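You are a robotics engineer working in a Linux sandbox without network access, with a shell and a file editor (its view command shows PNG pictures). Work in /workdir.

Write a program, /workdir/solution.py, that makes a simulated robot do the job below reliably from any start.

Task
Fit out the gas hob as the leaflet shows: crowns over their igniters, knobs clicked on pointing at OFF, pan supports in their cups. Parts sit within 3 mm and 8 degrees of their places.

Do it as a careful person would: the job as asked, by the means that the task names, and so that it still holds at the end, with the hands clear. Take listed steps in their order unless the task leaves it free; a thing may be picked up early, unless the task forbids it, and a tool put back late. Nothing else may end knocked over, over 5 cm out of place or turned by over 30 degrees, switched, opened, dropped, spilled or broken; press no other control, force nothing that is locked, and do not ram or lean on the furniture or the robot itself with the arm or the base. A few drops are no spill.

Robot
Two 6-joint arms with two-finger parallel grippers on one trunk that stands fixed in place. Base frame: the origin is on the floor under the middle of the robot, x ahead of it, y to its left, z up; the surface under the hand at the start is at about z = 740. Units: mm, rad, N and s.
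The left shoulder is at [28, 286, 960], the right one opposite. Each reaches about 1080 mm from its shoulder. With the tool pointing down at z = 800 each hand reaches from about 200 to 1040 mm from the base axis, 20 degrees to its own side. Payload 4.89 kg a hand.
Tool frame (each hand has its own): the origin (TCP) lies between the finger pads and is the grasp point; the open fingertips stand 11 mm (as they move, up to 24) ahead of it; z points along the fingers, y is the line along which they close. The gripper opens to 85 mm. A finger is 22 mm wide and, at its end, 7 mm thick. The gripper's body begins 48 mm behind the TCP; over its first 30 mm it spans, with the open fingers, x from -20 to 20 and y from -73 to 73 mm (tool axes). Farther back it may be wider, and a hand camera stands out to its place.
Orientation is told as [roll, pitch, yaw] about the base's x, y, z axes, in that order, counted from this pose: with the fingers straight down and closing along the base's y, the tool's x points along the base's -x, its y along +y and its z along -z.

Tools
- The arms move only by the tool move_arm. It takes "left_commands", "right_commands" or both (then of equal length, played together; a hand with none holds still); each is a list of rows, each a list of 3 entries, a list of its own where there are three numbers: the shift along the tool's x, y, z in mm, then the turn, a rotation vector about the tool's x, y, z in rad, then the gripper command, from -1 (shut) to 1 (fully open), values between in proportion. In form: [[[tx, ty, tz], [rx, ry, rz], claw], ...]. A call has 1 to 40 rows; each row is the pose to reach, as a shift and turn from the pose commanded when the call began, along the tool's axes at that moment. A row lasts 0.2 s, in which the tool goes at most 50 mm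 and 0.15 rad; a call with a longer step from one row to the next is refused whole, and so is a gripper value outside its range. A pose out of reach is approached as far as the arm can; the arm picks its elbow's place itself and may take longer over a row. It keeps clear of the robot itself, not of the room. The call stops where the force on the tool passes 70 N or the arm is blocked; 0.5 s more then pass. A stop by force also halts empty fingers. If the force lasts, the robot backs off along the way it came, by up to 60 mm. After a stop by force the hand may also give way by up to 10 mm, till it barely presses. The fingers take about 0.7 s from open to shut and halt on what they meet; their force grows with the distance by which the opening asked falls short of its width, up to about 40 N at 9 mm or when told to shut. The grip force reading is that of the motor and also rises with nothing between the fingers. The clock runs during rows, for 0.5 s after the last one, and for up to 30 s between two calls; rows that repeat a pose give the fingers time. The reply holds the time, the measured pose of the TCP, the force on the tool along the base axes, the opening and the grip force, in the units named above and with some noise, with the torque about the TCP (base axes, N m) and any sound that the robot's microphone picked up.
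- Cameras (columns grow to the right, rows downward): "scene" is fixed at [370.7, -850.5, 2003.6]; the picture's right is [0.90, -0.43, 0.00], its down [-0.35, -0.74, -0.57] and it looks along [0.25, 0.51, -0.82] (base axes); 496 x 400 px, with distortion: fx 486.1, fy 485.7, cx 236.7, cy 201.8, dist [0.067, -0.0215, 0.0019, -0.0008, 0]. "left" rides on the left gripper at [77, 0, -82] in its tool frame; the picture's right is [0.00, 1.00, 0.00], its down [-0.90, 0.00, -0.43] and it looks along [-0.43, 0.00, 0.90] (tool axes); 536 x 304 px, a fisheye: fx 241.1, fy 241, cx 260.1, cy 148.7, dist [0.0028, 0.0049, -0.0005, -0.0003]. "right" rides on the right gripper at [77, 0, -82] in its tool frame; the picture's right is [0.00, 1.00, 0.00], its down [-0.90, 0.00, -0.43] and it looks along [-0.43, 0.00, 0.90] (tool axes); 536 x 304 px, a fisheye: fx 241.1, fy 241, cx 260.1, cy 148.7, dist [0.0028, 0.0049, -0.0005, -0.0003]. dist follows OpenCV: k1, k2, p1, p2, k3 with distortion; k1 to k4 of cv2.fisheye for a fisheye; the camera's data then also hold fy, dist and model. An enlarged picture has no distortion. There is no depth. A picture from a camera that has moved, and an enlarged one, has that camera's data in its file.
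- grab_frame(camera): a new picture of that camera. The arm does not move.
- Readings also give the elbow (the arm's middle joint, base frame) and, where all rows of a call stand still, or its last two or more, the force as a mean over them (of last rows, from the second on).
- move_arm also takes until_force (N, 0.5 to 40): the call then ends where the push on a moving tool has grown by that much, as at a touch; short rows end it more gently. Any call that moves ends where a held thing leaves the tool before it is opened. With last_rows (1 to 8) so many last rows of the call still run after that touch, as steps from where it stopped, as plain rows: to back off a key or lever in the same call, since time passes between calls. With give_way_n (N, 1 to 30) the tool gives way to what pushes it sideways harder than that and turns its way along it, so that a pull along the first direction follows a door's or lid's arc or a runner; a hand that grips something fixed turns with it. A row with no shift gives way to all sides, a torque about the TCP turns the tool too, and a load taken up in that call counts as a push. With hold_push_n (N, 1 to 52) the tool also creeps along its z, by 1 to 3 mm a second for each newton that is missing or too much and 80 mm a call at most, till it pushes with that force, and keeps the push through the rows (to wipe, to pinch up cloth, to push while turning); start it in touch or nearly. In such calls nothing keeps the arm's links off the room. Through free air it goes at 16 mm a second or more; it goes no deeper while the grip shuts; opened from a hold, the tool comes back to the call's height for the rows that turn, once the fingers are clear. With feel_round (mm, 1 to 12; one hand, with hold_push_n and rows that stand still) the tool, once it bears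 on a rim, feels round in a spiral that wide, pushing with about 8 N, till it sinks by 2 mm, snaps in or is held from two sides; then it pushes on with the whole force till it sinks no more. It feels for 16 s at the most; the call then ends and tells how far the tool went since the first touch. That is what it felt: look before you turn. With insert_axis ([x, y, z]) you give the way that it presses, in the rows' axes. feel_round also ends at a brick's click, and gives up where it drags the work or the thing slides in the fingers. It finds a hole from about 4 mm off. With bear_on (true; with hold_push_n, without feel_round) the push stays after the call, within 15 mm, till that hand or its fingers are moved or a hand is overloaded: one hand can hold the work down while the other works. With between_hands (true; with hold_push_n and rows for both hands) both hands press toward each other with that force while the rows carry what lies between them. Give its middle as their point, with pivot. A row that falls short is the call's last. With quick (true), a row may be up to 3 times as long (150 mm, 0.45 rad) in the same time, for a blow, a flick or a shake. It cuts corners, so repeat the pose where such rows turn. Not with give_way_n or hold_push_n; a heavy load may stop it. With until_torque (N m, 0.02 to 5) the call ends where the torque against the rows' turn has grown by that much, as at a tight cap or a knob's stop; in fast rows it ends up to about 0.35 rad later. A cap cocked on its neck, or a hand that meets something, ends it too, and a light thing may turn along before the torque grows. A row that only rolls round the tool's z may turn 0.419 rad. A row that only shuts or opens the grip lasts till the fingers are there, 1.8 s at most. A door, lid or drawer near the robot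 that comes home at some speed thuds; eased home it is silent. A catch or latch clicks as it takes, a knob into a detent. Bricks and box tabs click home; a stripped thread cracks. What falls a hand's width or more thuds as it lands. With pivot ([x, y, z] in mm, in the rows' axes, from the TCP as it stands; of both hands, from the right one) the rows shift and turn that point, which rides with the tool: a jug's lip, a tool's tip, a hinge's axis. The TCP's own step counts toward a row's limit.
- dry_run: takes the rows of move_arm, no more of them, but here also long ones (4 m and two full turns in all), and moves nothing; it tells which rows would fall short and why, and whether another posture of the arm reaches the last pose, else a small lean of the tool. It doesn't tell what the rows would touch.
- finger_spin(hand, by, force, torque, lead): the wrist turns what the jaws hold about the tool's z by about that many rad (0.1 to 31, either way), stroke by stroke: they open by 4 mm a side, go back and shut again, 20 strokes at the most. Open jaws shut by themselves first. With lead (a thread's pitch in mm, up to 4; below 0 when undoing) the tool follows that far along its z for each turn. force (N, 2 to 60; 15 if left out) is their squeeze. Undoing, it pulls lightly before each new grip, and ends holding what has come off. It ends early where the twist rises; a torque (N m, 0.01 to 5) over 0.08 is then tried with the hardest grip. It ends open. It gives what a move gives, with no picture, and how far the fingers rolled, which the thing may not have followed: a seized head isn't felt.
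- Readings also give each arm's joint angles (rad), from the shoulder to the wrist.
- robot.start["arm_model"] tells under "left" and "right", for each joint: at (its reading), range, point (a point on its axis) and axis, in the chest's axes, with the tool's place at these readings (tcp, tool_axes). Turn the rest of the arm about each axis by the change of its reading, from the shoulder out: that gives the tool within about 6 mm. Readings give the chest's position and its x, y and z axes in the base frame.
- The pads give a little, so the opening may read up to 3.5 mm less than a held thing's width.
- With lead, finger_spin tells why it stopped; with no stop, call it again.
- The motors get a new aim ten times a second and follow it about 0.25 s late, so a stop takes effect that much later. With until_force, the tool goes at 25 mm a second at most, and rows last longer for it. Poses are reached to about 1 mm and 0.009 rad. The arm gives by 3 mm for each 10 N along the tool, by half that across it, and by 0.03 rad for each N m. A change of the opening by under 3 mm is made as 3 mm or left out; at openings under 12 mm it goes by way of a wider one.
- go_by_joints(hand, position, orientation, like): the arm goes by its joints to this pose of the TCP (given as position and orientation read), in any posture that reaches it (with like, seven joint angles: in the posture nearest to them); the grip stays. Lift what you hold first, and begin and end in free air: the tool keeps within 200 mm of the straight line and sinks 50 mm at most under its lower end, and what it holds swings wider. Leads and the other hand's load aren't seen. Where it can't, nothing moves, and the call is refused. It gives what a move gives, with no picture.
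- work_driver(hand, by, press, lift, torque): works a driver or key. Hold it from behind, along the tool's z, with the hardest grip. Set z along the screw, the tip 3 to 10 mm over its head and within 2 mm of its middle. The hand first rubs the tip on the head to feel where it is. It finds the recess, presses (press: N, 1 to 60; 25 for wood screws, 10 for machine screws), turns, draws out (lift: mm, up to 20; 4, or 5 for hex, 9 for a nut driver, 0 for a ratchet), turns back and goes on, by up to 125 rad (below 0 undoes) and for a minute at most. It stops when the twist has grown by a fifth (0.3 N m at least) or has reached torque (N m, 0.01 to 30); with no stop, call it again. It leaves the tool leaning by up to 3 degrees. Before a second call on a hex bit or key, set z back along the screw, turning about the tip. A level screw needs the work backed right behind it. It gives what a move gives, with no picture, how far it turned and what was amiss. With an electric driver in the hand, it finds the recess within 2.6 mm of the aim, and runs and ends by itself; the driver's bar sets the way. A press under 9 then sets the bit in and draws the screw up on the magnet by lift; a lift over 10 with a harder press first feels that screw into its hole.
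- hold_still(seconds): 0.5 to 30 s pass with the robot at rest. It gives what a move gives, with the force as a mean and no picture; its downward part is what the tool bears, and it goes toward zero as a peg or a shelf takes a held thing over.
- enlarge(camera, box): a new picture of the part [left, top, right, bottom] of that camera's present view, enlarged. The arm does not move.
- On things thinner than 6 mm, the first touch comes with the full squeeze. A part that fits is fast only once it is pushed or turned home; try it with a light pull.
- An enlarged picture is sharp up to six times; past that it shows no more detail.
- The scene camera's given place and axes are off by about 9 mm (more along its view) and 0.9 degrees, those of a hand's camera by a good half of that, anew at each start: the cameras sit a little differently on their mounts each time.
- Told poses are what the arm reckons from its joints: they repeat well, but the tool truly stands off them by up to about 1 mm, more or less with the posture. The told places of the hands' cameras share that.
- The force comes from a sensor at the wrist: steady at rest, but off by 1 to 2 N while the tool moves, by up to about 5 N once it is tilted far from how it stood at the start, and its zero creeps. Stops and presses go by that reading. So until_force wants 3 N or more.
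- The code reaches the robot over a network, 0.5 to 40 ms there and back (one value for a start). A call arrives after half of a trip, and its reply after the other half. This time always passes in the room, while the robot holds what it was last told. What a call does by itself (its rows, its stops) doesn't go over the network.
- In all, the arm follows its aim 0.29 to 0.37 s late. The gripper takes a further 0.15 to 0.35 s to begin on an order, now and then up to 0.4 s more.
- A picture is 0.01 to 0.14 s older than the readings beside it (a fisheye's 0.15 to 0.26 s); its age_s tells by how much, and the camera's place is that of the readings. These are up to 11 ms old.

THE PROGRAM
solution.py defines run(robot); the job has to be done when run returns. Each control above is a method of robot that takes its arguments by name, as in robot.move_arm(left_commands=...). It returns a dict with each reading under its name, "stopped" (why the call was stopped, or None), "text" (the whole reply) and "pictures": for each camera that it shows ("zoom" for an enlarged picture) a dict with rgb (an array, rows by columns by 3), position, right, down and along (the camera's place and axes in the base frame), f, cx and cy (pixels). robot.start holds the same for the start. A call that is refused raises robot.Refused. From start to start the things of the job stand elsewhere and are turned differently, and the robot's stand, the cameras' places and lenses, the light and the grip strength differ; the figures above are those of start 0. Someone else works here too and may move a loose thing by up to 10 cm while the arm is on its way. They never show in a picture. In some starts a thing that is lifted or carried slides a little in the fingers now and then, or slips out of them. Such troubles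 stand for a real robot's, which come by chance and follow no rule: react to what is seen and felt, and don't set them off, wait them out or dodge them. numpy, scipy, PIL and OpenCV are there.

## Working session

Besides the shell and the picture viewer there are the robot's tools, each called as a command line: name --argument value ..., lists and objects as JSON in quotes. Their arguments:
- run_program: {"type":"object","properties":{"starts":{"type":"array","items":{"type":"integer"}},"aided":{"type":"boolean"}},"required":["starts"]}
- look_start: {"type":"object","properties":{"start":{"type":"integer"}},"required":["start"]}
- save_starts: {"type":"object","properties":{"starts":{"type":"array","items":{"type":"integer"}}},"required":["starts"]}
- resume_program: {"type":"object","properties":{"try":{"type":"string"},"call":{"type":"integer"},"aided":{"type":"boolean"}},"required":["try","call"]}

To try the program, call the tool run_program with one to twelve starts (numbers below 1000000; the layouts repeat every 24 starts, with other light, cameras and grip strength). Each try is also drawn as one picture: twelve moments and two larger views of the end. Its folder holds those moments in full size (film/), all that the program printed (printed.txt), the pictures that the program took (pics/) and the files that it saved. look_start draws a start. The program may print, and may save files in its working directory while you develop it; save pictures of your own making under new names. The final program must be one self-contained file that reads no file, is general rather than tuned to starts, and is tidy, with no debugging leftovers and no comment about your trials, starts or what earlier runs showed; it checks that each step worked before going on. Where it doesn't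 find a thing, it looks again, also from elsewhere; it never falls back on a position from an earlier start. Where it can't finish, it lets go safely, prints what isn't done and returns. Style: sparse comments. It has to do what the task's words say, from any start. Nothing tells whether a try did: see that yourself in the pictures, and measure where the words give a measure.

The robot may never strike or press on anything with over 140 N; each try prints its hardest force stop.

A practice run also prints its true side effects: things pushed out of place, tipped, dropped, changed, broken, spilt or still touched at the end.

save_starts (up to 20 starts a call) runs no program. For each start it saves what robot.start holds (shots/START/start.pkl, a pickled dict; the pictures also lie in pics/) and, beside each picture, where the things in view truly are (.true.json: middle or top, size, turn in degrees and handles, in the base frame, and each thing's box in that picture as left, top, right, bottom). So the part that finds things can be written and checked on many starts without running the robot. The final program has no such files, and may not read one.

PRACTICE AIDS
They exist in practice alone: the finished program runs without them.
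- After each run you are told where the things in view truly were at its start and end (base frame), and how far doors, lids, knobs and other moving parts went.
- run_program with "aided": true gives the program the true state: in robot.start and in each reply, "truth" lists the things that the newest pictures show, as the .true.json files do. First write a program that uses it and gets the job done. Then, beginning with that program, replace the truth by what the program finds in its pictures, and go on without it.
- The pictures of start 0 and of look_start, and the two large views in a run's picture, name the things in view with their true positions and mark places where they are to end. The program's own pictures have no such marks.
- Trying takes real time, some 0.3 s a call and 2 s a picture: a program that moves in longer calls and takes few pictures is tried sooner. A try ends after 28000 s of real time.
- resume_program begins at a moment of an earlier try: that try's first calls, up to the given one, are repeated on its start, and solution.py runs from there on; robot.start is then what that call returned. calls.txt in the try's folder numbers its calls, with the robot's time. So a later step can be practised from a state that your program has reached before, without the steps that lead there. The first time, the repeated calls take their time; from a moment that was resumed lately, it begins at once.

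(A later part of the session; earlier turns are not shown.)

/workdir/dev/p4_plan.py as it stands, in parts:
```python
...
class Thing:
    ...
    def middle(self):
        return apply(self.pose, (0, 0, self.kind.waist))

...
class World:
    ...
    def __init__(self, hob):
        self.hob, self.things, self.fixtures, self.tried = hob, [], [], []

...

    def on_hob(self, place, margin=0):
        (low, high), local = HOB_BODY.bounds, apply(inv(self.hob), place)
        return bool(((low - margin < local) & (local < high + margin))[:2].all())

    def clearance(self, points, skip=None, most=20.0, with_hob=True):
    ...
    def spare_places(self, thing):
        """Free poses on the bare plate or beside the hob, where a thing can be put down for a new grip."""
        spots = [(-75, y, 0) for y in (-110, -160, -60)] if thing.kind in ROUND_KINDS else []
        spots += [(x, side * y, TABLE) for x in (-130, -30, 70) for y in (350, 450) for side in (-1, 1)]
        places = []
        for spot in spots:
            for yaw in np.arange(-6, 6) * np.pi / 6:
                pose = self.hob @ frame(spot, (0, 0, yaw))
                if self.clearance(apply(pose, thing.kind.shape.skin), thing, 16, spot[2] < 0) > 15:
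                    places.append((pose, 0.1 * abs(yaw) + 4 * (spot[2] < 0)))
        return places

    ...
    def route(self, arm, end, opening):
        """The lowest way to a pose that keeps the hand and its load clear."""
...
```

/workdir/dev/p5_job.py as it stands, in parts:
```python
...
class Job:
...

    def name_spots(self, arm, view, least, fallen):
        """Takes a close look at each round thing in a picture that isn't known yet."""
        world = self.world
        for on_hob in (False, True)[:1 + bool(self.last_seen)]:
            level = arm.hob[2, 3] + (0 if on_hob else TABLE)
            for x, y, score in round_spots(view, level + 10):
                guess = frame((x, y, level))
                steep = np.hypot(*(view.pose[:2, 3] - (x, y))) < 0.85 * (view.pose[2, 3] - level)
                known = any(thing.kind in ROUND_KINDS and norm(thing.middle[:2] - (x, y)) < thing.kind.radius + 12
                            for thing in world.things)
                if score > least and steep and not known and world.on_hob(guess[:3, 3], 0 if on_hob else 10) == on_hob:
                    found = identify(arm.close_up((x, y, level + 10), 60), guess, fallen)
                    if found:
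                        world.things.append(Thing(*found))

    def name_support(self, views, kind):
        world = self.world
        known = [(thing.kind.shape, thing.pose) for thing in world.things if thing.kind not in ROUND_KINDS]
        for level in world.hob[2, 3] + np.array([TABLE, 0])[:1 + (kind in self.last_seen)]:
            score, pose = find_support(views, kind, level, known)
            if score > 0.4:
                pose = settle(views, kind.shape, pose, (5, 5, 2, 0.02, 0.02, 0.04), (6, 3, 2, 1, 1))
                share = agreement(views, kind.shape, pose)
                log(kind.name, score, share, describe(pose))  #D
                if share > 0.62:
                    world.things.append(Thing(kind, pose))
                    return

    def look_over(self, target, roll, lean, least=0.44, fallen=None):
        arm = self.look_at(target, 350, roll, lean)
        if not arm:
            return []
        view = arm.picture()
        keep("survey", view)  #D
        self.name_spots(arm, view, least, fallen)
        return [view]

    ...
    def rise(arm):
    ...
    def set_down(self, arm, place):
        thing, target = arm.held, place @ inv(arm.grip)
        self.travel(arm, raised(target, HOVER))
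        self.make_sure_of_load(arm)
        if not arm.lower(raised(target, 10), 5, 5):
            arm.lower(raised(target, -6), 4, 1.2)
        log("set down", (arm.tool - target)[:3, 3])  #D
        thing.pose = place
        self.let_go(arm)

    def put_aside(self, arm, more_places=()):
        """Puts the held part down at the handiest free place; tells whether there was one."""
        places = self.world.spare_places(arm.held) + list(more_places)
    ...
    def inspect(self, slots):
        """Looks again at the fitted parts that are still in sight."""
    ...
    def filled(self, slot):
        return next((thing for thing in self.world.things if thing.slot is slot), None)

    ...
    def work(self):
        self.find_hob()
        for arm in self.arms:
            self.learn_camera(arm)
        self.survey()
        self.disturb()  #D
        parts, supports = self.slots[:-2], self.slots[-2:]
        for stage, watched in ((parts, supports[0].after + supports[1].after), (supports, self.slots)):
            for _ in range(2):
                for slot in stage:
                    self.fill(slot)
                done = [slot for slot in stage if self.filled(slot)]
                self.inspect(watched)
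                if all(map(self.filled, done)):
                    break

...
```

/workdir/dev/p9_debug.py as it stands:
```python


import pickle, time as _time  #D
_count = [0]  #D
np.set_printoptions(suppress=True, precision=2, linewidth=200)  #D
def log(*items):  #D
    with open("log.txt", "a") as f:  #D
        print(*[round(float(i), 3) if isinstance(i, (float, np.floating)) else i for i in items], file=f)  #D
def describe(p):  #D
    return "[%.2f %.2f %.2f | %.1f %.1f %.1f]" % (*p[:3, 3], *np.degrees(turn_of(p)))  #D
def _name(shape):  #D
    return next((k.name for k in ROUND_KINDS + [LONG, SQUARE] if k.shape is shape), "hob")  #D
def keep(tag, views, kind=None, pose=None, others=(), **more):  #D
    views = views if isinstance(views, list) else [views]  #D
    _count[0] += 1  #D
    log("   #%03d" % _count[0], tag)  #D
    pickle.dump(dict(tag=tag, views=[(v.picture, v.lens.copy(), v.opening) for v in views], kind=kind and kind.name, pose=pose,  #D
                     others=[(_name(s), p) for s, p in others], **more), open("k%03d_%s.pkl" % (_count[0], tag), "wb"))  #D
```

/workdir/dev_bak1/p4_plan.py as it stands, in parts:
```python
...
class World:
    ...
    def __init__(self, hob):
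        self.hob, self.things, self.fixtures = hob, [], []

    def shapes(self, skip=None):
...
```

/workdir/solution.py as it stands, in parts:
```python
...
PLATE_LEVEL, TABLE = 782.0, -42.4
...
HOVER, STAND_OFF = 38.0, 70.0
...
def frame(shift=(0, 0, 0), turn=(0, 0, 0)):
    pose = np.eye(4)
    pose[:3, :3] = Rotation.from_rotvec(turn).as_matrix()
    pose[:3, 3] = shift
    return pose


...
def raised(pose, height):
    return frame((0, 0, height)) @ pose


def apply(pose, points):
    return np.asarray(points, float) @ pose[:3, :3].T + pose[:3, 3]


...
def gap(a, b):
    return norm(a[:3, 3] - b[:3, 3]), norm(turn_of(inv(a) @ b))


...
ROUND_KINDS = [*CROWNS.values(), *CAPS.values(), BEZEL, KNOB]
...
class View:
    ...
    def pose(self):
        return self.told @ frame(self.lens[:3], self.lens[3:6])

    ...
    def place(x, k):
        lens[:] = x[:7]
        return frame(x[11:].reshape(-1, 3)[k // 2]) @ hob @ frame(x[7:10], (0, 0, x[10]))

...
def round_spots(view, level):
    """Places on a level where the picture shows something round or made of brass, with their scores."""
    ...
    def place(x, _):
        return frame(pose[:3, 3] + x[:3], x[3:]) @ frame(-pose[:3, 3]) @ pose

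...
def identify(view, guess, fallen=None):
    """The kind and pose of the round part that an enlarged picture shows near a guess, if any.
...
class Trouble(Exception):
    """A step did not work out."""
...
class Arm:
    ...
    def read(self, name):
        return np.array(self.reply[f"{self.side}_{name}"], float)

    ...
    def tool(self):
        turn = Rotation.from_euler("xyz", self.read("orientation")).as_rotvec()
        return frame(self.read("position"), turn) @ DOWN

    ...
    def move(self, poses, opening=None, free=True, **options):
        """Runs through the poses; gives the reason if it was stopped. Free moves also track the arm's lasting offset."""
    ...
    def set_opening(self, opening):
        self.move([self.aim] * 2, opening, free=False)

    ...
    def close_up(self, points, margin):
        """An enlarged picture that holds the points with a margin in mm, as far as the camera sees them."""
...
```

run_program --starts '[0,5,4,3,11,8]' --aided true

```text
start 0: the program ran to its end; ended at 1358 s after 598 calls; force stops 0; side effects: none; picture: runs/024_start0/film.png
truly, at the start (base frame, mm): small burner crown middle [748.0, -269.0, 750.0], turned -154.0 degrees; small burner cap middle [867.0, -317.0, 747.0], turned -68.0 degrees; medium burner crown middle [729.0, -361.0, 750.0], turned 98.0 degrees; medium burner cap middle [1021.0, -440.0, 747.0], turned -167.0 degrees; large burner crown middle [570.0, -496.0, 750.0], turned 23.0 degrees; large burner cap middle [895.0, -519.0, 747.0], turned 106.0 degrees; knob bezel middle [974.0, -335.0, 744.0], turned 141.0 degrees; knob bezel middle [852.0, -393.0, 744.0], turned 30.0 degrees; knob bezel middle [739.0, -475.0, 744.0], turned -112.0 degrees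; long pan support middle [631.0, 403.0, 763.0], turned -90.0 degrees; square pan support middle [574.0, -338.0, 763.0], turned -91.0 degrees; hob knob middle [1057.0, 338.0, 754.0], turned 169.0 degrees; hob knob middle [866.0, 382.0, 754.0], turned -102.0 degrees; hob knob middle [917.0, 536.0, 754.0], turned -46.0 degrees
truly, at the end (base frame, mm): small burner crown middle [669.0, 123.0, 793.0], turned -90.0 degrees; small burner cap middle [675.0, 123.0, 803.0], turned 142.0 degrees; medium burner crown middle [845.0, 122.0, 793.0], turned -90.0 degrees; medium burner cap middle [852.0, 123.0, 803.0], turned -137.0 degrees; large burner crown middle [784.0, -94.0, 793.0], turned -90.0 degrees; large burner cap middle [792.0, -94.0, 803.0], turned 126.0 degrees; knob bezel middle [540.0, -61.0, 786.0], turned 161.0 degrees; knob bezel middle [540.0, 14.0, 786.0], turned 69.0 degrees; knob bezel middle [540.0, 90.0, 786.0], turned -62.0 degrees; long pan support middle [765.0, 123.0, 805.0], turned -90.0 degrees; square pan support middle [792.0, -94.0, 805.0], turned -90.0 degrees; hob knob middle [540.0, 15.0, 808.0], turned -90.0 degrees; hob knob middle [540.0, -60.0, 808.0], turned -90.0 degrees; hob knob middle [540.0, 90.0, 808.0], turned -90.0 degrees
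The hob is fitted out.

start 5: the program ran to its end; ended at 1861 s after 793 calls; force stops 0; side effects: none; picture: runs/024_start5/film.png
truly, at the start (base frame, mm): small burner crown middle [741.0, -317.0, 750.0], turned -51.0 degrees; small burner cap middle [1003.0, -500.0, 747.0], turned 97.0 degrees; medium burner crown middle [744.0, -407.0, 750.0], turned -6.0 degrees; medium burner cap middle [844.0, -296.0, 747.0], turned -97.0 degrees; large burner crown middle [835.0, -533.0, 750.0], turned 59.0 degrees; large burner cap middle [1059.0, -349.0, 747.0], turned 20.0 degrees; knob bezel middle [601.0, -283.0, 744.0], turned 0.0 degrees; knob bezel middle [825.0, -433.0, 744.0], turned -1.0 degrees; knob bezel middle [920.0, -307.0, 744.0], turned 45.0 degrees; long pan support middle [646.0, 461.0, 763.0], turned -167.0 degrees; square pan support middle [582.0, -451.0, 763.0], turned -168.0 degrees; hob knob middle [1000.0, 303.0, 754.0], turned -80.0 degrees; hob knob middle [890.0, 468.0, 754.0], turned 101.0 degrees; hob knob middle [883.0, 579.0, 754.0], turned 24.0 degrees
truly, at the end (base frame, mm): small burner crown middle [670.0, 123.0, 793.0], turned -90.0 degrees; small burner cap middle [677.0, 124.0, 803.0], turned 134.0 degrees; medium burner crown middle [844.0, 122.0, 793.0], turned -90.0 degrees; medium burner cap middle [851.0, 122.0, 803.0], turned -75.0 degrees; large burner crown middle [784.0, -94.0, 793.0], turned -91.0 degrees; large burner cap middle [791.0, -93.0, 803.0], turned -122.0 degrees; knob bezel middle [540.0, 90.0, 786.0], turned 90.0 degrees; knob bezel middle [540.0, 15.0, 786.0], turned 39.0 degrees; knob bezel middle [540.0, -61.0, 786.0], turned 75.0 degrees; long pan support middle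 [764.0, 123.0, 805.0], turned 90.0 degrees; square pan support middle [792.0, -93.0, 805.0], turned 180.0 degrees; hob knob middle [540.0, 90.0, 808.0], turned -90.0 degrees; hob knob middle [540.0, -60.0, 808.0], turned -90.0 degrees; hob knob middle [540.0, 15.0, 808.0], turned -90.0 degrees
The hob is fitted out.

start 4: the program ran to its end; ended at 1750 s after 680 calls; force stops 0; side effects: hob crown medium on the floor; hob knob2 on the floor; picture: runs/024_start4/film.png
truly, at the start (base frame, mm): small burner crown middle [731.0, -176.0, 750.0], turned 9.0 degrees; small burner cap middle [845.0, -201.0, 747.0], turned -11.0 degrees; medium burner crown middle [721.0, -261.0, 750.0], turned -98.0 degrees; medium burner cap middle [881.0, -307.0, 747.0], turned 28.0 degrees; large burner crown middle [592.0, -402.0, 750.0], turned -79.0 degrees; large burner cap middle [840.0, -454.0, 747.0], turned -177.0 degrees; knob bezel middle [935.0, -227.0, 744.0], turned 11.0 degrees; knob bezel middle [1033.0, -312.0, 744.0], turned 89.0 degrees; knob bezel middle [938.0, -428.0, 744.0], turned -15.0 degrees; long pan support middle [678.0, 554.0, 763.0], turned 168.0 degrees; square pan support middle [556.0, -234.0, 763.0], turned -92.0 degrees; hob knob middle [894.0, 401.0, 754.0], turned -114.0 degrees; hob knob middle [1068.0, 394.0, 754.0], turned -8.0 degrees; hob knob middle [878.0, 605.0, 754.0], turned -135.0 degrees
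truly, at the end (base frame, mm): 
Not fitted: medium crown, small crown, medium cap, small cap, right knob, long support.

start 3: the program ran to its end; ended at 1756 s after 723 calls; force stops 0; side effects: none; picture: runs/024_start3/film.png
truly, at the start (base frame, mm): small burner crown middle [712.0, -273.0, 750.0], turned 43.0 degrees; small burner cap middle [1069.0, -265.0, 747.0], turned 97.0 degrees; medium burner crown middle [783.0, -362.0, 750.0], turned -13.0 degrees; medium burner cap middle [773.0, -508.0, 747.0], turned 146.0 degrees; large burner crown middle [673.0, -526.0, 750.0], turned -158.0 degrees; large burner cap middle [879.0, -353.0, 747.0], turned 83.0 degrees; knob bezel middle [817.0, -255.0, 744.0], turned 20.0 degrees; knob bezel middle [922.0, -473.0, 744.0], turned 169.0 degrees; knob bezel middle [1072.0, -338.0, 744.0], turned 132.0 degrees; long pan support middle [663.0, 424.0, 763.0], turned -99.0 degrees; square pan support middle [561.0, -340.0, 763.0], turned -96.0 degrees; hob knob middle [892.0, 302.0, 754.0], turned -89.0 degrees; hob knob middle [939.0, 366.0, 754.0], turned 56.0 degrees; hob knob middle [1010.0, 376.0, 754.0], turned 156.0 degrees
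truly, at the end (base frame, mm): small burner crown middle [669.0, 124.0, 793.0], turned -90.0 degrees; small burner cap middle [676.0, 124.0, 803.0], turned -166.0 degrees; medium burner crown middle [845.0, 123.0, 793.0], turned -90.0 degrees; medium burner cap middle [852.0, 123.0, 803.0], turned 37.0 degrees; large burner crown middle [784.0, -93.0, 793.0], turned -90.0 degrees; large burner cap middle [791.0, -93.0, 803.0], turned 102.0 degrees; knob bezel middle [540.0, 90.0, 786.0], turned -40.0 degrees; knob bezel middle [540.0, 15.0, 786.0], turned -150.0 degrees; knob bezel middle [540.0, -61.0, 786.0], turned -67.0 degrees; long pan support middle [764.0, 124.0, 805.0], turned -90.0 degrees; square pan support middle [792.0, -93.0, 805.0], turned -90.0 degrees; hob knob middle [540.0, 15.0, 808.0], turned -89.0 degrees; hob knob middle [540.0, -60.0, 808.0], turned -90.0 degrees; hob knob middle [540.0, 90.0, 808.0], turned -90.0 degrees
The hob is fitted out.

start 11: the program ran to its end; ended at 1513 s after 664 calls; force stops 0; side effects: none; picture: runs/024_start11/film.png
truly, at the start (base frame, mm): small burner crown middle [725.0, -238.0, 750.0], turned -76.0 degrees; small burner cap middle [818.0, -226.0, 747.0], turned -81.0 degrees; medium burner crown middle [729.0, -314.0, 750.0], turned -125.0 degrees; medium burner cap middle [831.0, -311.0, 747.0], turned -162.0 degrees; large burner crown middle [758.0, -434.0, 750.0], turned -124.0 degrees; large burner cap middle [1006.0, -328.0, 747.0], turned 123.0 degrees; knob bezel middle [885.0, -233.0, 744.0], turned -177.0 degrees; knob bezel middle [869.0, -485.0, 744.0], turned 64.0 degrees; knob bezel middle [626.0, -442.0, 744.0], turned 100.0 degrees; long pan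 support middle [647.0, 441.0, 763.0], turned -95.0 degrees; square pan support middle [572.0, -300.0, 763.0], turned -90.0 degrees; hob knob middle [999.0, 373.0, 754.0], turned -76.0 degrees; hob knob middle [1026.0, 468.0, 754.0], turned -97.0 degrees; hob knob middle [859.0, 609.0, 754.0], turned 81.0 degrees
truly, at the end (base frame, mm): small burner crown middle [670.0, 172.0, 793.0], turned -90.0 degrees; small burner cap middle [677.0, 173.0, 803.0], turned -61.0 degrees; medium burner crown middle [845.0, 173.0, 793.0], turned -90.0 degrees; medium burner cap middle [852.0, 174.0, 803.0], turned -132.0 degrees; large burner crown middle [785.0, -43.0, 793.0], turned -90.0 degrees; large burner cap middle [792.0, -43.0, 803.0], turned 142.0 degrees; knob bezel middle [540.0, -10.0, 786.0], turned 163.0 degrees; knob bezel middle [540.0, 65.0, 786.0], turned 115.0 degrees; knob bezel middle [540.0, 140.0, 786.0], turned -160.0 degrees; long pan support middle [764.0, 173.0, 805.0], turned -90.0 degrees; square pan support middle [793.0, -43.0, 805.0], turned -90.0 degrees; hob knob middle [540.0, 140.0, 808.0], turned -90.0 degrees; hob knob middle [540.0, 65.0, 808.0], turned -90.0 degrees; hob knob middle [540.0, -10.0, 808.0], turned -90.0 degrees
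The hob is fitted out.

start 8: the program ran to its end; ended at 1462 s after 621 calls; force stops 0; side effects: none; picture: runs/024_start8/film.png
truly, at the start (base frame, mm): small burner crown middle [712.0, -226.0, 750.0], turned -170.0 degrees; small burner cap middle [892.0, -289.0, 747.0], turned 131.0 degrees; medium burner crown middle [726.0, -318.0, 750.0], turned -130.0 degrees; medium burner cap middle [989.0, -282.0, 747.0], turned -103.0 degrees; large burner crown middle [724.0, -438.0, 750.0], turned 131.0 degrees; large burner cap middle [857.0, -410.0, 747.0], turned -79.0 degrees; knob bezel middle [804.0, -227.0, 744.0], turned 62.0 degrees; knob bezel middle [1062.0, -193.0, 744.0], turned -1.0 degrees; knob bezel middle [974.0, -389.0, 744.0], turned 83.0 degrees; long pan support middle [634.0, 454.0, 763.0], turned -88.0 degrees; square pan support middle [560.0, -405.0, 763.0], turned 175.0 degrees; hob knob middle [870.0, 361.0, 754.0], turned -68.0 degrees; hob knob middle [951.0, 443.0, 754.0], turned -90.0 degrees; hob knob middle [966.0, 542.0, 754.0], turned -103.0 degrees
truly, at the end (base frame, mm): small burner crown middle [670.0, 173.0, 793.0], turned -90.0 degrees; small burner cap middle [678.0, 173.0, 803.0], turned 161.0 degrees; medium burner crown middle [844.0, 173.0, 793.0], turned -90.0 degrees; medium burner cap middle [824.0, -218.0, 747.0], turned 166.0 degrees; large burner crown middle [785.0, -44.0, 793.0], turned -90.0 degrees; large burner cap middle [792.0, -45.0, 803.0], turned -9.0 degrees; knob bezel middle [540.0, 140.0, 786.0], turned 31.0 degrees; knob bezel middle [540.0, -10.0, 786.0], turned 148.0 degrees; knob bezel middle [540.0, 64.0, 786.0], turned 102.0 degrees; long pan support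 middle [634.0, 454.0, 763.0], turned -88.0 degrees; square pan support middle [792.0, -43.0, 805.0], turned 180.0 degrees; hob knob middle [540.0, 65.0, 808.0], turned -90.0 degrees; hob knob middle [540.0, 140.0, 808.0], turned -90.0 degrees; hob knob middle [540.0, -10.0, 808.0], turned -90.0 degrees
Not fitted: medium cap, long support.
```

```bash
cd /workdir; for s in 4 8; do echo "#### $s"; grep -E "^(==|TROUBLE|CRASH|placed|meeting|hand over|shut|set down|.*Trouble)" runs/024_start$s/log.txt | cut -c1-175 | awk '/^shut/{last=$0; next} {print}' | head -75; done
```

```text
#### 4
== topple medium cap 3.142 right
meeting 180 2.324
meeting 180 2.329
hand over [  0.27  -0.6    0.6   -0.4  594.32  92.34] [  0.51   1.6   -0.04  -0.16 610.4   75.22]
set down [-0.43  0.14 -0.55]
placed [533.64 675.07 753.94 | 46.5 173.9 -0.0]
== topple small crown 3.142 right
meeting 2 2.643
meeting 2 2.643
hand over [  0.27  -0.6    0.6   -1.6  594.32  92.34] [  0.5    1.49  -0.03  -0.14 603.02  74.08]
set down [0.14 0.05 0.22]
placed [938.85 475.50 759.94 | -46.7 173.8 0.0]
== topple knob 1.571 left
meeting 0 inf
meeting 0 inf
meeting 4 2.09
meeting 4 2.085
hand over [  0.49   1.5   -0.    -1.6  638.89  92.34] [  0.28  -0.55   0.48   0.6  615.4  111.09]
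CRASH Traceback (most recent call last):
    raise Trouble(f"the arm was stopped on its way ({stop})")
<run_path>.Trouble: the arm was stopped on its way (stopped in row 8 (left hand): the held thing left the tool; the commanded pose is now the measured one)
== topple medium crown 1.571 right
meeting 0 inf
meeting 4 2.098
meeting 4 2.098
hand over [  0.49   1.5   -0.    -1.6  639.15  92.34] [  0.28  -0.54   0.49   0.63 615.95 108.92]
set down [-0.01 -0.09 -0.18]
placed [848.79 528.40 766.62 | 29.5 -110.5 110.5]
==== disturbed
== large crown right True [ 599.71 -400.82] [ 0.   -0.   -0.41] [0.   0.   0.37] t 398.2
== upright medium crown left [849.29 527.43 777.21 | 74.9 66.3 -62.3] [-0.25  0.48  1.07]
meeting 89 2.746
hand over [  0.27  -0.6    0.6    0.4  594.04  92.34] [  0.48   1.36   0.01   1.02 603.48  72.44]
TROUBLE the arm was stopped on its way (stopped in row 37 (left hand): the held thing left the tool; the commanded pose is now the measured one) t 499.2 [ 560.4    0.  1054.5]
TROUBLE no medium crown was found t 827.5 [ 683.2 -430.9  996.1] 85.2 
TROUBLE no small crown was found t 1072.7 [ 682.7 -430.8  995.7] 85.2 
== large cap right True [ 841.32 -454.92] [ 0.    0.   -0.04] [0.   0.   0.72] t 1076.9
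== left bezel right True [ 936.03 -226.54] [-0.   -0.    0.07] [0.   0.   0.21] t 1127.5
== middle bezel left True [936.43 475.32] [ 0.    0.   -0.04] [ 0.    0.   -0.19] t 1074.4
TROUBLE the bezel is not where it should be t 1177.8 [935.7 474.7 801.2] 53.2 
== middle bezel right True [ 938.46 -428.72] [-0.   -0.    0.01] [0.   0.   0.13] t 1179.5
== right bezel right True [1034.55 -312.01] [0.39 0.17 2.75] [-0.42  0.01  0.03] t 1228.3
== left knob left True [892.94 401.56] [-0.   -0.   -0.56] [0.   0.   0.19] t 1189.7
== relay knob left False [1067.22  394.59] [0.49 0.24 2.73] [-0.01  0.54  1.56] t 1321.6
set down [-0.86  0.72 -0.3 ]
== middle knob left True [639.3   55.18] [0.   0.   0.37] [0.   0.   0.33] t 1355.7
TROUBLE no knob was found t 1683.8 [ 683.4 -431.4  995.6] 85.2 
== square support right True [ 556.37 -234.03] [0.   0.   0.14] [0.   0.   0.39] t 1694.7
#### 8
== topple medium cap 3.142 right
meeting 200 2.407
meeting 198 2.403
hand over [  0.27  -0.6    0.6   -2.   594.03  92.23] [  0.47   1.56   0.03  -0.45 602.96  76.95]
CRASH Traceback (most recent call last):
    raise Trouble(f"the {arm.held.kind.name} has left the fingers")
<run_path>.Trouble: the medium cap has left the fingers
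== topple small crown 3.142 right
meeting 2 2.643
meeting 2 2.642
hand over [  0.27  -0.6    0.6   -1.6  594.03  92.23] [  0.51   1.49  -0.05  -0.14 604.86  74.9 ]
set down [ 1.1   0.1  -0.58]
placed [534.32 626.18 759.73 | 155.8 90.2 -0.0]
== topple knob 1.571 left
meeting 0 inf
meeting 0 inf
meeting 0 inf
meeting 0 inf
meeting 0 inf
meeting 0 inf
meeting 0 inf
CRASH Traceback (most recent call last):
    raise Trouble("the hands can't meet")
<run_path>.Trouble: the hands can't meet
set down [1.08 0.09 0.22]
== topple medium crown 1.571 right
meeting 0 inf
meeting 4 2.091
meeting 4 2.091
hand over [  0.49   1.5   -0.    -1.6  638.87  92.23] [  0.28  -0.54   0.49   0.63 614.91 108.49]
set down [-0.34  0.19 -0.56]
placed [680.60 620.07 766.41 | -64.3 -64.2 23.8]
==== disturbed
== large crown right True [ 719.71 -444.46] [ 0.   -0.    2.18] [0.   0.   0.31] t 415.4
== upright medium crown left [672.63 608.96 766.40 | -110.4 27.7 109.5] [-0.36 -0.41 -0.81]
meeting 88 2.762
hand over [  0.27  -0.6    0.6    0.4  594.17  92.23] [  0.47   1.38   0.04   1.03 605.35  75.03]
TROUBLE the other hand did not get the medium crown t 519.5 [ 559.1    0.3 1051.5] 52.5 
set down [-0.29  0.64 -4.01]
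== upright medium crown left [672.74 608.55 765.89 | -111.2 28.0 108.8] [-0.36 -0.41 -0.81]
TROUBLE the medium crown is not where it should be t 571.0 [666.8 611.3 822.6] 65.3 
== medium crown left True [699.87 602.81] [-0.14  0.05  0.31] [-0.12  0.09  0.63] t 580.8
== upright small crown left [535.10 627.47 759.73 | 156.1 89.7 -0.0] [ 0.    0.   -0.05]
meeting 112 3.131
hand over [  0.27  -0.6    0.6    2.4  594.17  92.23] [  0.54   1.6   -0.13  -0.22 609.69  73.71]
set down [0.35 0.21 0.23]
== small crown left True [641.8  -93.83] [-0.   -0.    0.55] [0.   0.   0.18] t 682.1
== large cap right True [ 857.92 -410.97] [-0.    0.    0.02] [ 0.    0.   -0.74] t 718.5
TROUBLE no medium cap was found t 1052.3 [985.  508.9 990.9] 85.1 
== small cap right True [ 892.4  -290.21] [-0.   -0.   -0.01] [0.   0.   0.08] t 1054.4
== left bezel right True [ 786.89 -293.77] [ 0.    0.   -0.53] [0.   0.   0.15] t 1099.8
== middle bezel right True [ 804.49 -227.78] [ 0.   -0.   -0.97] [0.   0.   0.07] t 1132.0
TROUBLE the bezel is not where it should be t 1137.7 [ 802.1 -228.9  803.7] 52.8 
== middle bezel right True [ 974.65 -390.54] [ 0.15 -0.01  0.06] [ 0.14 -0.06  0.44] t 1142.1
== right bezel right True [1063.92 -194.31] [0.62 0.18 2.9 ] [-0.57  0.31  0.45] t 1181.3
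== left knob left True [640.99   6.46] [0.   0.   0.43] [0.   0.   0.29] t 1139.1
== middle knob left True [870.9  362.95] [-0.   -0.    0.29] [0.   0.   0.41] t 1262.9
== relay knob left False [966.89 544.73] [ 0.13  0.08 -0.53] [ 0.15  0.01 -0.1 ] t 1301.9
set down [ 0.35  0.09 -0.76]
== right knob left True [640.99   6.46] [ 0.    0.   -0.09] [0.   0.   0.52] t 1332.2
== square support right True [ 559.26 -406.75] [ 0.   -0.   -0.17] [0.   0.   0.33] t 1231.7
```

```bash
cd /workdir; for s in 0 5 3 11; do echo "#### $s"; grep -E "^(== (up|top)|====|TROUBLE|CRASH|.*Trouble:)" runs/024_start$s/log.txt | sed 's/the arm was stopped on its way//; s/; the commanded pose is now the measured one//' | cut -c1-150; done; grep -h -B1 -A1 "^press 7" runs/024*/log.txt | cut -c1-110 | head -50
```

```text
#### 0
== topple small cap 3.142 right
== topple knob 2.27 left
CRASH Traceback (most recent call last):
<run_path>.Trouble: the hands can't meet
== topple large crown 3.142 right
== topple knob 3.142 right
==== disturbed
== upright large crown left [713.00 575.92 759.89 | -155.9 90.0 -0.0] [-0.   -0.   -0.41]
== upright small cap left [533.42 575.42 753.89 | 180.0 0.0 0.0] [ 0.    0.   -0.02]
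== upright knob left [892.70 416.57 767.69 | 73.9 164.1 0.0] [ 0.    0.   -0.04]
#### 5
== topple large cap 3.142 right
== topple knob 3.142 left
== topple medium crown 3.142 right
== topple knob 1.571 left
==== disturbed
TROUBLE lifting was stopped (stopped in row 4 (right hand): the held thing left the tool) t 474.5 [ 828.4 -529.   806.8] 54.4 
TROUBLE the large crown is not where it should be t 500.0 [ 819.1 -520.7  806.1] 76.3 
== upright medium crown left [895.69 455.61 760.88 | 153.6 -93.9 -0.0] [ 0.    0.   -0.43]
== upright medium crown right [712.30 -144.83 803.20 | -147.0 -103.9 -0.0] [ 0.    0.   -0.65]
== upright large cap left [849.12 336.77 754.88 | 180.0 0.0 -0.0] [-0. -0. -0.]
TROUBLE  (stopped in row 8 (left hand): the held thing left the tool) t 884.4 [ 849.6  336.5 1030.9] 34.4  thud
== upright large cap left [848.82 336.89 754.88 | 180.0 0.0 -0.0] [0.  0.  0.3]
== upright knob right [642.04 -145.23 801.20 | -127.2 0.1 127.2] [-0.53  0.1   0.17]
== upright knob right [426.57 -54.34 758.73 | 83.1 -43.9 50.0] [-0.35 -0.42 -0.85]
TROUBLE the knob is not where it should be t 1376.8 [426.9 -52.7 818. ] 47.2 
== upright knob right [942.33 -428.32 768.60 | 117.5 -136.4 0.0] [ 0.   -0.   -0.03]
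TROUBLE  (stopped in row 5 (left hand): the held thing left the tool) t 1672.4 [638.7 444.9 898.5] 0.0 
TROUBLE lifting was stopped (stopped in row 4 (left hand): the held thing left the tool) t 1706.4 [661.7 466.5 830.6] 0.0 
#### 3
== topple small cap 3.142 right
== topple knob 2.27 left
== topple large crown 3.142 right
== topple knob 3.142 left
==== disturbed
== upright large crown left [895.53 573.63 759.76 | 157.4 -87.3 -0.0] [ 0.    0.   -0.38]
== upright small cap left [757.70 574.74 753.76 | 180.0 0.0 0.0] [-0.    0.   -0.02]
TROUBLE  (stopped in row 24 (left hand): the held thing left the tool) t 766.7 [ 694.8  197.1 1051.9] 0.0  thud
== upright small cap left [545.45 179.36 796.16 | -180.0 -0.0 -0.0] [ 0.   -0.    0.01]
== upright knob right [622.45 -504.59 768.56 | 169.1 61.6 0.0] [-0.    0.   -0.07]
== upright knob left [425.44 -5.66 758.60 | -41.2 93.0 82.2] [-0.32 -0.44 -0.9 ]
TROUBLE the knob is not where it should be t 1327.2 [424.7  -7.4 817.6] 47.2 
== upright knob right [549.06 -560.54 758.60 | 111.0 -37.6 -114.9] [-0.52 -0.17 -0.29]
TROUBLE the knob is not where it should be t 1451.4 [ 551.2 -561.3  817.5] 47.2 
== upright knob right [525.15 -553.39 762.27 | 99.0 87.0 45.4] [-0.   -0.   -0.43]
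#### 11
== topple large cap 3.142 right
== topple knob 3.142 left
== topple medium crown 3.142 right
== topple knob 1.571 left
==== disturbed
== upright medium crown left [713.38 625.17 759.22 | 90.2 155.8 0.0] [ 0.    0.   -0.66]
== upright large cap left [577.91 625.32 753.22 | 180.0 0.0 0.0] [-0.    0.    0.06]
== upright knob right [935.60 -409.96 758.50 | -52.4 90.7 -90.7] [ 0.5  -0.22 -2.76]
== upright knob right [535.30 -454.07 768.30 | -124.2 130.3 0.0] [ 0. -0.  0.]
down [0.37 0.16 4.96] [-0.4  0.4 -0.1] 0
press 7 {'give_way_n': 2} [-2.1 -1.1  6.6]  None
down [ 0.07 -0.24 -0.54] [-1.   0.   2.9] 0
--
down [0.31 0.05 5.01] [ 0.9  0.6 -0.7] 0
press 7 {'give_way_n': 2} [ 1.  -1.1  6.2]  None
down [ 0.31 -0.15  0.01] [0.6 0.1 0.8] 0
--
down [-0.14  0.39  1.7 ] [ 0.  -0.2  0.3] 0
press 7 {'give_way_n': 2} [-1.8  0.7  6.4]  None
down [0.16 0.39 1.6 ] [-0.2  0.2  2.6] 0
--
down [-0.53 -0.38  1.58] [ 0.8 -0.3 -1.2] 0
press 7 {'give_way_n': 2} [-1.1 -1.6  6.2]  None
down [-0.13 -0.48  1.58] [0.7 0.2 0.9] 0
--
down [ 0.06 -0.44  2.47] [0.1 0.2 0.8] 0
press 7 {'give_way_n': 2} [ 0.8 -0.3  5.8]  None
down [ 0.06 -0.44  2.17] [0.7 0.  0.7] 0
--
down [0.26 0.21 4.57] [ 1.1  1.9 -0.7] 0
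press 7 {'give_way_n': 2} [-0.7  3.2  6. ]  None
down [ 0.16  0.21 -0.63] [-0.8  1.5  2.8] 0
--
down [0.32 0.45 3.92] [ 0.1  0.2 -0.5] 0
press 7 {'give_way_n': 2} [-1.5 -1.4  8.6]  None
down [ 0.52  0.35 -1.28] [-0.2 -0.3  2.7] 0
```

```bash
cd /workdir; awk '/== upright medium crown left/{f=1} f{print; n++} n>42{exit}' runs/024_start5/log.txt | cut -c1-150; echo ......; awk '/== upright knob right .642/{f=1} f{print; n++} n>22{exit}' runs/024_start5/log.txt | cut -c1-150;  echo ......; awk '/== upright knob right .622/{f=1} f{print; n++} n>22{exit}' runs/024_start3/log.txt | cut -c1-150
```

```text
== upright medium crown left [895.69 455.61 760.88 | 153.6 -93.9 -0.0] [ 0.    0.   -0.43]
   #061 sight
sight medium crown [0.23 -0.18 -0.06 | -0.0 -0.0 0.1] 0.807
touch [-0.16  0.31 -5.18] expected -4.591
shut 53.5 54.0 37.6 [-0.3 -0.7  0. ]
   #062 held
held [0.40 -0.50 -0.23 | -0.2 -0.1 -0.4] 0.824 53.5
meeting 166 2.599
hand over [  0.27  -0.6    0.6   -1.2  594.35  93.28] [  0.47   1.58   0.04  -0.1  605.17  76.46]
   #063 held
held [0.03 0.03 -0.05 | -0.1 -0.0 -0.2] 0.796 53.5
   #064 taker
shut 52.0 53.5 37.1 [0.  2.2 0.9]
   #065 held
held [-1.33 0.39 0.72 | 0.5 0.0 0.8] 0.693 52.0
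set down [-0.38  0.35 33.33]
   #066 survey
   fit medium crown 0.0 0.0 0.442
   fit medium crown 0.0 3.142 1.108
   fit medium crown 0.0 1.571 0.172
   #067 spot
spot [ 713.76 -145.58] medium crown 1.108 [712.30 -144.83 803.20 | -147.0 -103.9 -0.0]
   fit medium crown 0.0 0.0 0.035
   fit medium crown 0.0 3.142 0.045
   fit medium crown 0.0 1.571 0.156
   fit medium crown 0.2 0.052 -0.067
   fit medium crown 0.2 3.094 -0.134
   fit medium crown 0.2 1.591 -0.791
   #068 spot
spot [ 629.76 -145.58] knob 0.186 [630.07 -145.41 783.20 | -0.0 -0.0 96.1]
== upright medium crown right [712.30 -144.83 803.20 | -147.0 -103.9 -0.0] [ 0.    0.   -0.65]
   #069 sight
sight medium crown [-0.52 -0.12 0.05 | 0.0 -0.0 -1.7] 0.702
touch [ 0.59  0.08 -6.49] expected -4.591
shut 52.0 54.0 37.4 [ 0.1  0.6 -0.2]
   #070 held
held [0.72 0.53 0.37 | 0.1 -0.2 7.8] 0.646 52.0
meeting 149 2.783
hand over [  0.27  -0.6    0.6   -1.6  594.35  93.28] [  0.44   1.58   0.11  -0.06 600.06  76.67]
   #071 held
held [-0.09 -0.02 -0.02 | -0.1 0.1 0.1] 0.669 52.0
   #072 taker
shut 52.8 53.5 36.4 [ 0.3 -0.9 -0.3]
......
== upright knob right [642.04 -145.23 801.20 | -127.2 0.1 127.2] [-0.53  0.1   0.17]
   #122 sight
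sight knob [0.11 -1.86 -1.13 | 0.0 4.3 0.1] 0.756
shut 34.8 36 37.7 [-0.4  0.9 -0.4]
   #123 held
held [1.67 0.09 1.48 | -0.2 -5.2 0.0] 0.881 34.8
meeting 26 1.839
hand over [  0.27  -0.6    0.6    0.4  594.35  93.28] [  0.49   1.2    0.     1.4  605.25  81.7 ]
   #124 held
held [-0.05 0.02 -0.01 | -0.1 0.1 0.0] 0.921 34.8
   #125 taker
shut 34.8 36 38.0 [2.1 0.2 1.6]
   #126 held
held [-0.62 0.57 0.17 | -0.4 0.2 0.2] 0.65 34.8
set down [ 0.7  0.5 -0. ]
   #127 survey
   fit knob 0.0 0.0 1.095
   fit knob 0.0 3.142 0.241
   fit knob 0.0 1.571 0.317
   fit knob 0.0 2.18 0.237
   #128 spot
spot [639.33 -44.79] knob 1.095 [640.78 -44.03 783.28 | 0.0 -0.0 -120.2]
== middle knob left True [640.78 -44.03] [ 0.    0.   -1.61] [0.   0.   0.49] t 1303.8
......
== upright knob right [622.45 -504.59 768.56 | 169.1 61.6 0.0] [-0.    0.   -0.07]
   #106 sight
sight knob [0.22 0.53 0.29 | 0.0 -0.0 -0.0] 0.611
shut 36.0 36 47.1 [1.3 0.3 1. ]
   #107 held
held [-0.37 0.17 0.22 | 1.1 -0.7 -0.0] 0.766 36.0
meeting 101 2.683
hand over [  0.27  -0.6    0.6   -0.8  594.28  92.26] [  0.44   1.58   0.11  -0.02 595.49  73.31]
   #108 held
held [-0.17 -0.07 -0.18 | 0.3 0.1 0.0] 0.735 36.0
   #109 taker
shut 37.2 36 46.4 [ 3.2 -3.4 -1.9]
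   #110 held
held [1.67 -2.82 -1.71 | -3.5 -4.0 -0.0] 0.405 37.2
set down [ 0.25 -0.16  1.16]
   #111 survey
   fit knob 0.0 0.0 0.178
   fit knob 0.0 3.142 0.116
   fit knob 0.0 1.571 0.276
   fit knob 0.0 2.18 0.3
   fit knob 0.2 0.055 0.107
   fit knob 0.2 3.107 -0.104
   fit knob 0.2 1.58 0.148
```

```bash
cd /workdir; python3 - <<'E'
def sub(f,a,b):
    s=open(f).read(); assert s.count(a)==1,(f,a,s.count(a)); open(f,"w").write(s.replace(a,b))
J="dev/p5_job.py"; P="dev/p4_plan.py"
s=open(J).read()
a=s.index("    def name_spots"); b=s.index("    def name_support")
s=s[:a]+'''    def name_spots(self, arm, view, least, sought):
        """Takes a close look at the round things in a picture that aren't known yet, or may be the sought part."""
        world = self.world
        for on_hob in (False, True)[:1 + bool(self.last_seen)]:
            level = arm.hob[2, 3] + (0 if on_hob else TABLE)
            for x, y, score in round_spots(view, level + 10):
                steep = np.hypot(*(view.pose[:2, 3] - (x, y))) < 0.85 * (view.pose[2, 3] - level)
                if score < least or not steep or world.on_hob((x, y, level), 0 if on_hob else 10) != on_hob:
                    continue
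                known = world.things_at((x, y))
                if known and (not sought or any(thing.kind is sought for thing in known)):
                    continue
                height = level + 12 * any(thing.slot for thing in known)
                found = identify(arm.close_up((x, y, height + 10), 60), frame((x, y, height)), sought)
                if found and (found[0] is sought or not known):
                    world.things = [thing for thing in world.things if thing.slot or thing not in known] + [Thing(*found)]

'''+s[b:]
s=s.replace("least=0.44, fallen=None","least=0.44, sought=None").replace("self.name_spots(arm, view, least, fallen)","self.name_spots(arm, view, least, sought)")
open(J,"w").write(s)
sub(J,'''                done = [slot for slot in stage if self.filled(slot)]
                self.inspect(watched)
                if all(map(self.filled, done)):''','''                self.inspect(watched)
                if all(map(self.filled, stage)):''')
sub(J,'''        log("set down", (arm.tool - target)[:3, 3])  #D
''','''        log("set down", (arm.tool - target)[:3, 3])  #D
        if arm.tool[2, 3] - target[2, 3] > 6:
            self.world.barred.append(place[:2, 3])
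            self.rise(arm)
            raise Trouble(f"something lies under the {thing.kind.name}")
''')
sub(P,"self.hob, self.things, self.fixtures, self.tried = hob, [], [], []","self.hob, self.things, self.fixtures = hob, [], []\n        self.tried, self.barred = [], []")
sub(P,'''    def on_hob(''','''    def things_at(self, spot):
        return [thing for thing in self.things
                if thing.kind in ROUND_KINDS and norm(thing.middle[:2] - spot) < thing.kind.radius + 12]

    def on_hob(''')
sub(P,'''                if self.clearance(apply(pose, thing.kind.shape.skin), thing, 16, spot[2] < 0) > 15:''','''                barred = any(norm(pose[:2, 3] - place) < 60 for place in self.barred)
                if not barred and self.clearance(apply(pose, thing.kind.shape.skin), thing, 16, spot[2] < 0) > 15:''')
open("dev/x5.py","w").write('''
_line_up = Job.line_up
def line_up(job, arm, goal):
    if not hasattr(job, "rng"):
        job.rng = np.random.default_rng(int(abs(job.arms[0].robot.start["right_position"][0]) * 10) + SEED)
        job.todo = [job.rng.choice(3), 3 + job.rng.choice(3), 6 + job.rng.choice(3), 9 + job.rng.choice(3), 12 + job.rng.choice(2)]
    index = min(range(14), key=lambda k: norm(job.slots[k].pose[:3, 3] - goal[:3, 3]))
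    if index in job.todo:
        job.todo.remove(index)
        end = raised(arm.hob @ goal @ inv(arm.grip), HOVER)
        path = job.world.route(arm, end, arm.opening)
        far = [0, 10, 30, 70, 120][job.rng.choice(5)]
        while len(path) > 1 and gap(path[-1], end)[0] < far:
            path = path[:-1]
        arm.move(path)
        log("==== drop", job.slots[index].name, (arm.tool - end)[:3, 3])
        arm.set_opening(min(85, arm.opening + 14))
        arm.move([arm.aim] * 3, free=False)
        arm.set_opening(0)
        arm.holding = 200
        raise Trouble("dropped on purpose")
    return _line_up(job, arm, goal)
Job.line_up = line_up
SEED = 0
''')
E
cat dev/p[1-5]_*.py dev/p9_debug.py dev/x5.py > solution.py; python3 -m py_compile solution.py
```

```text
(no output)
```

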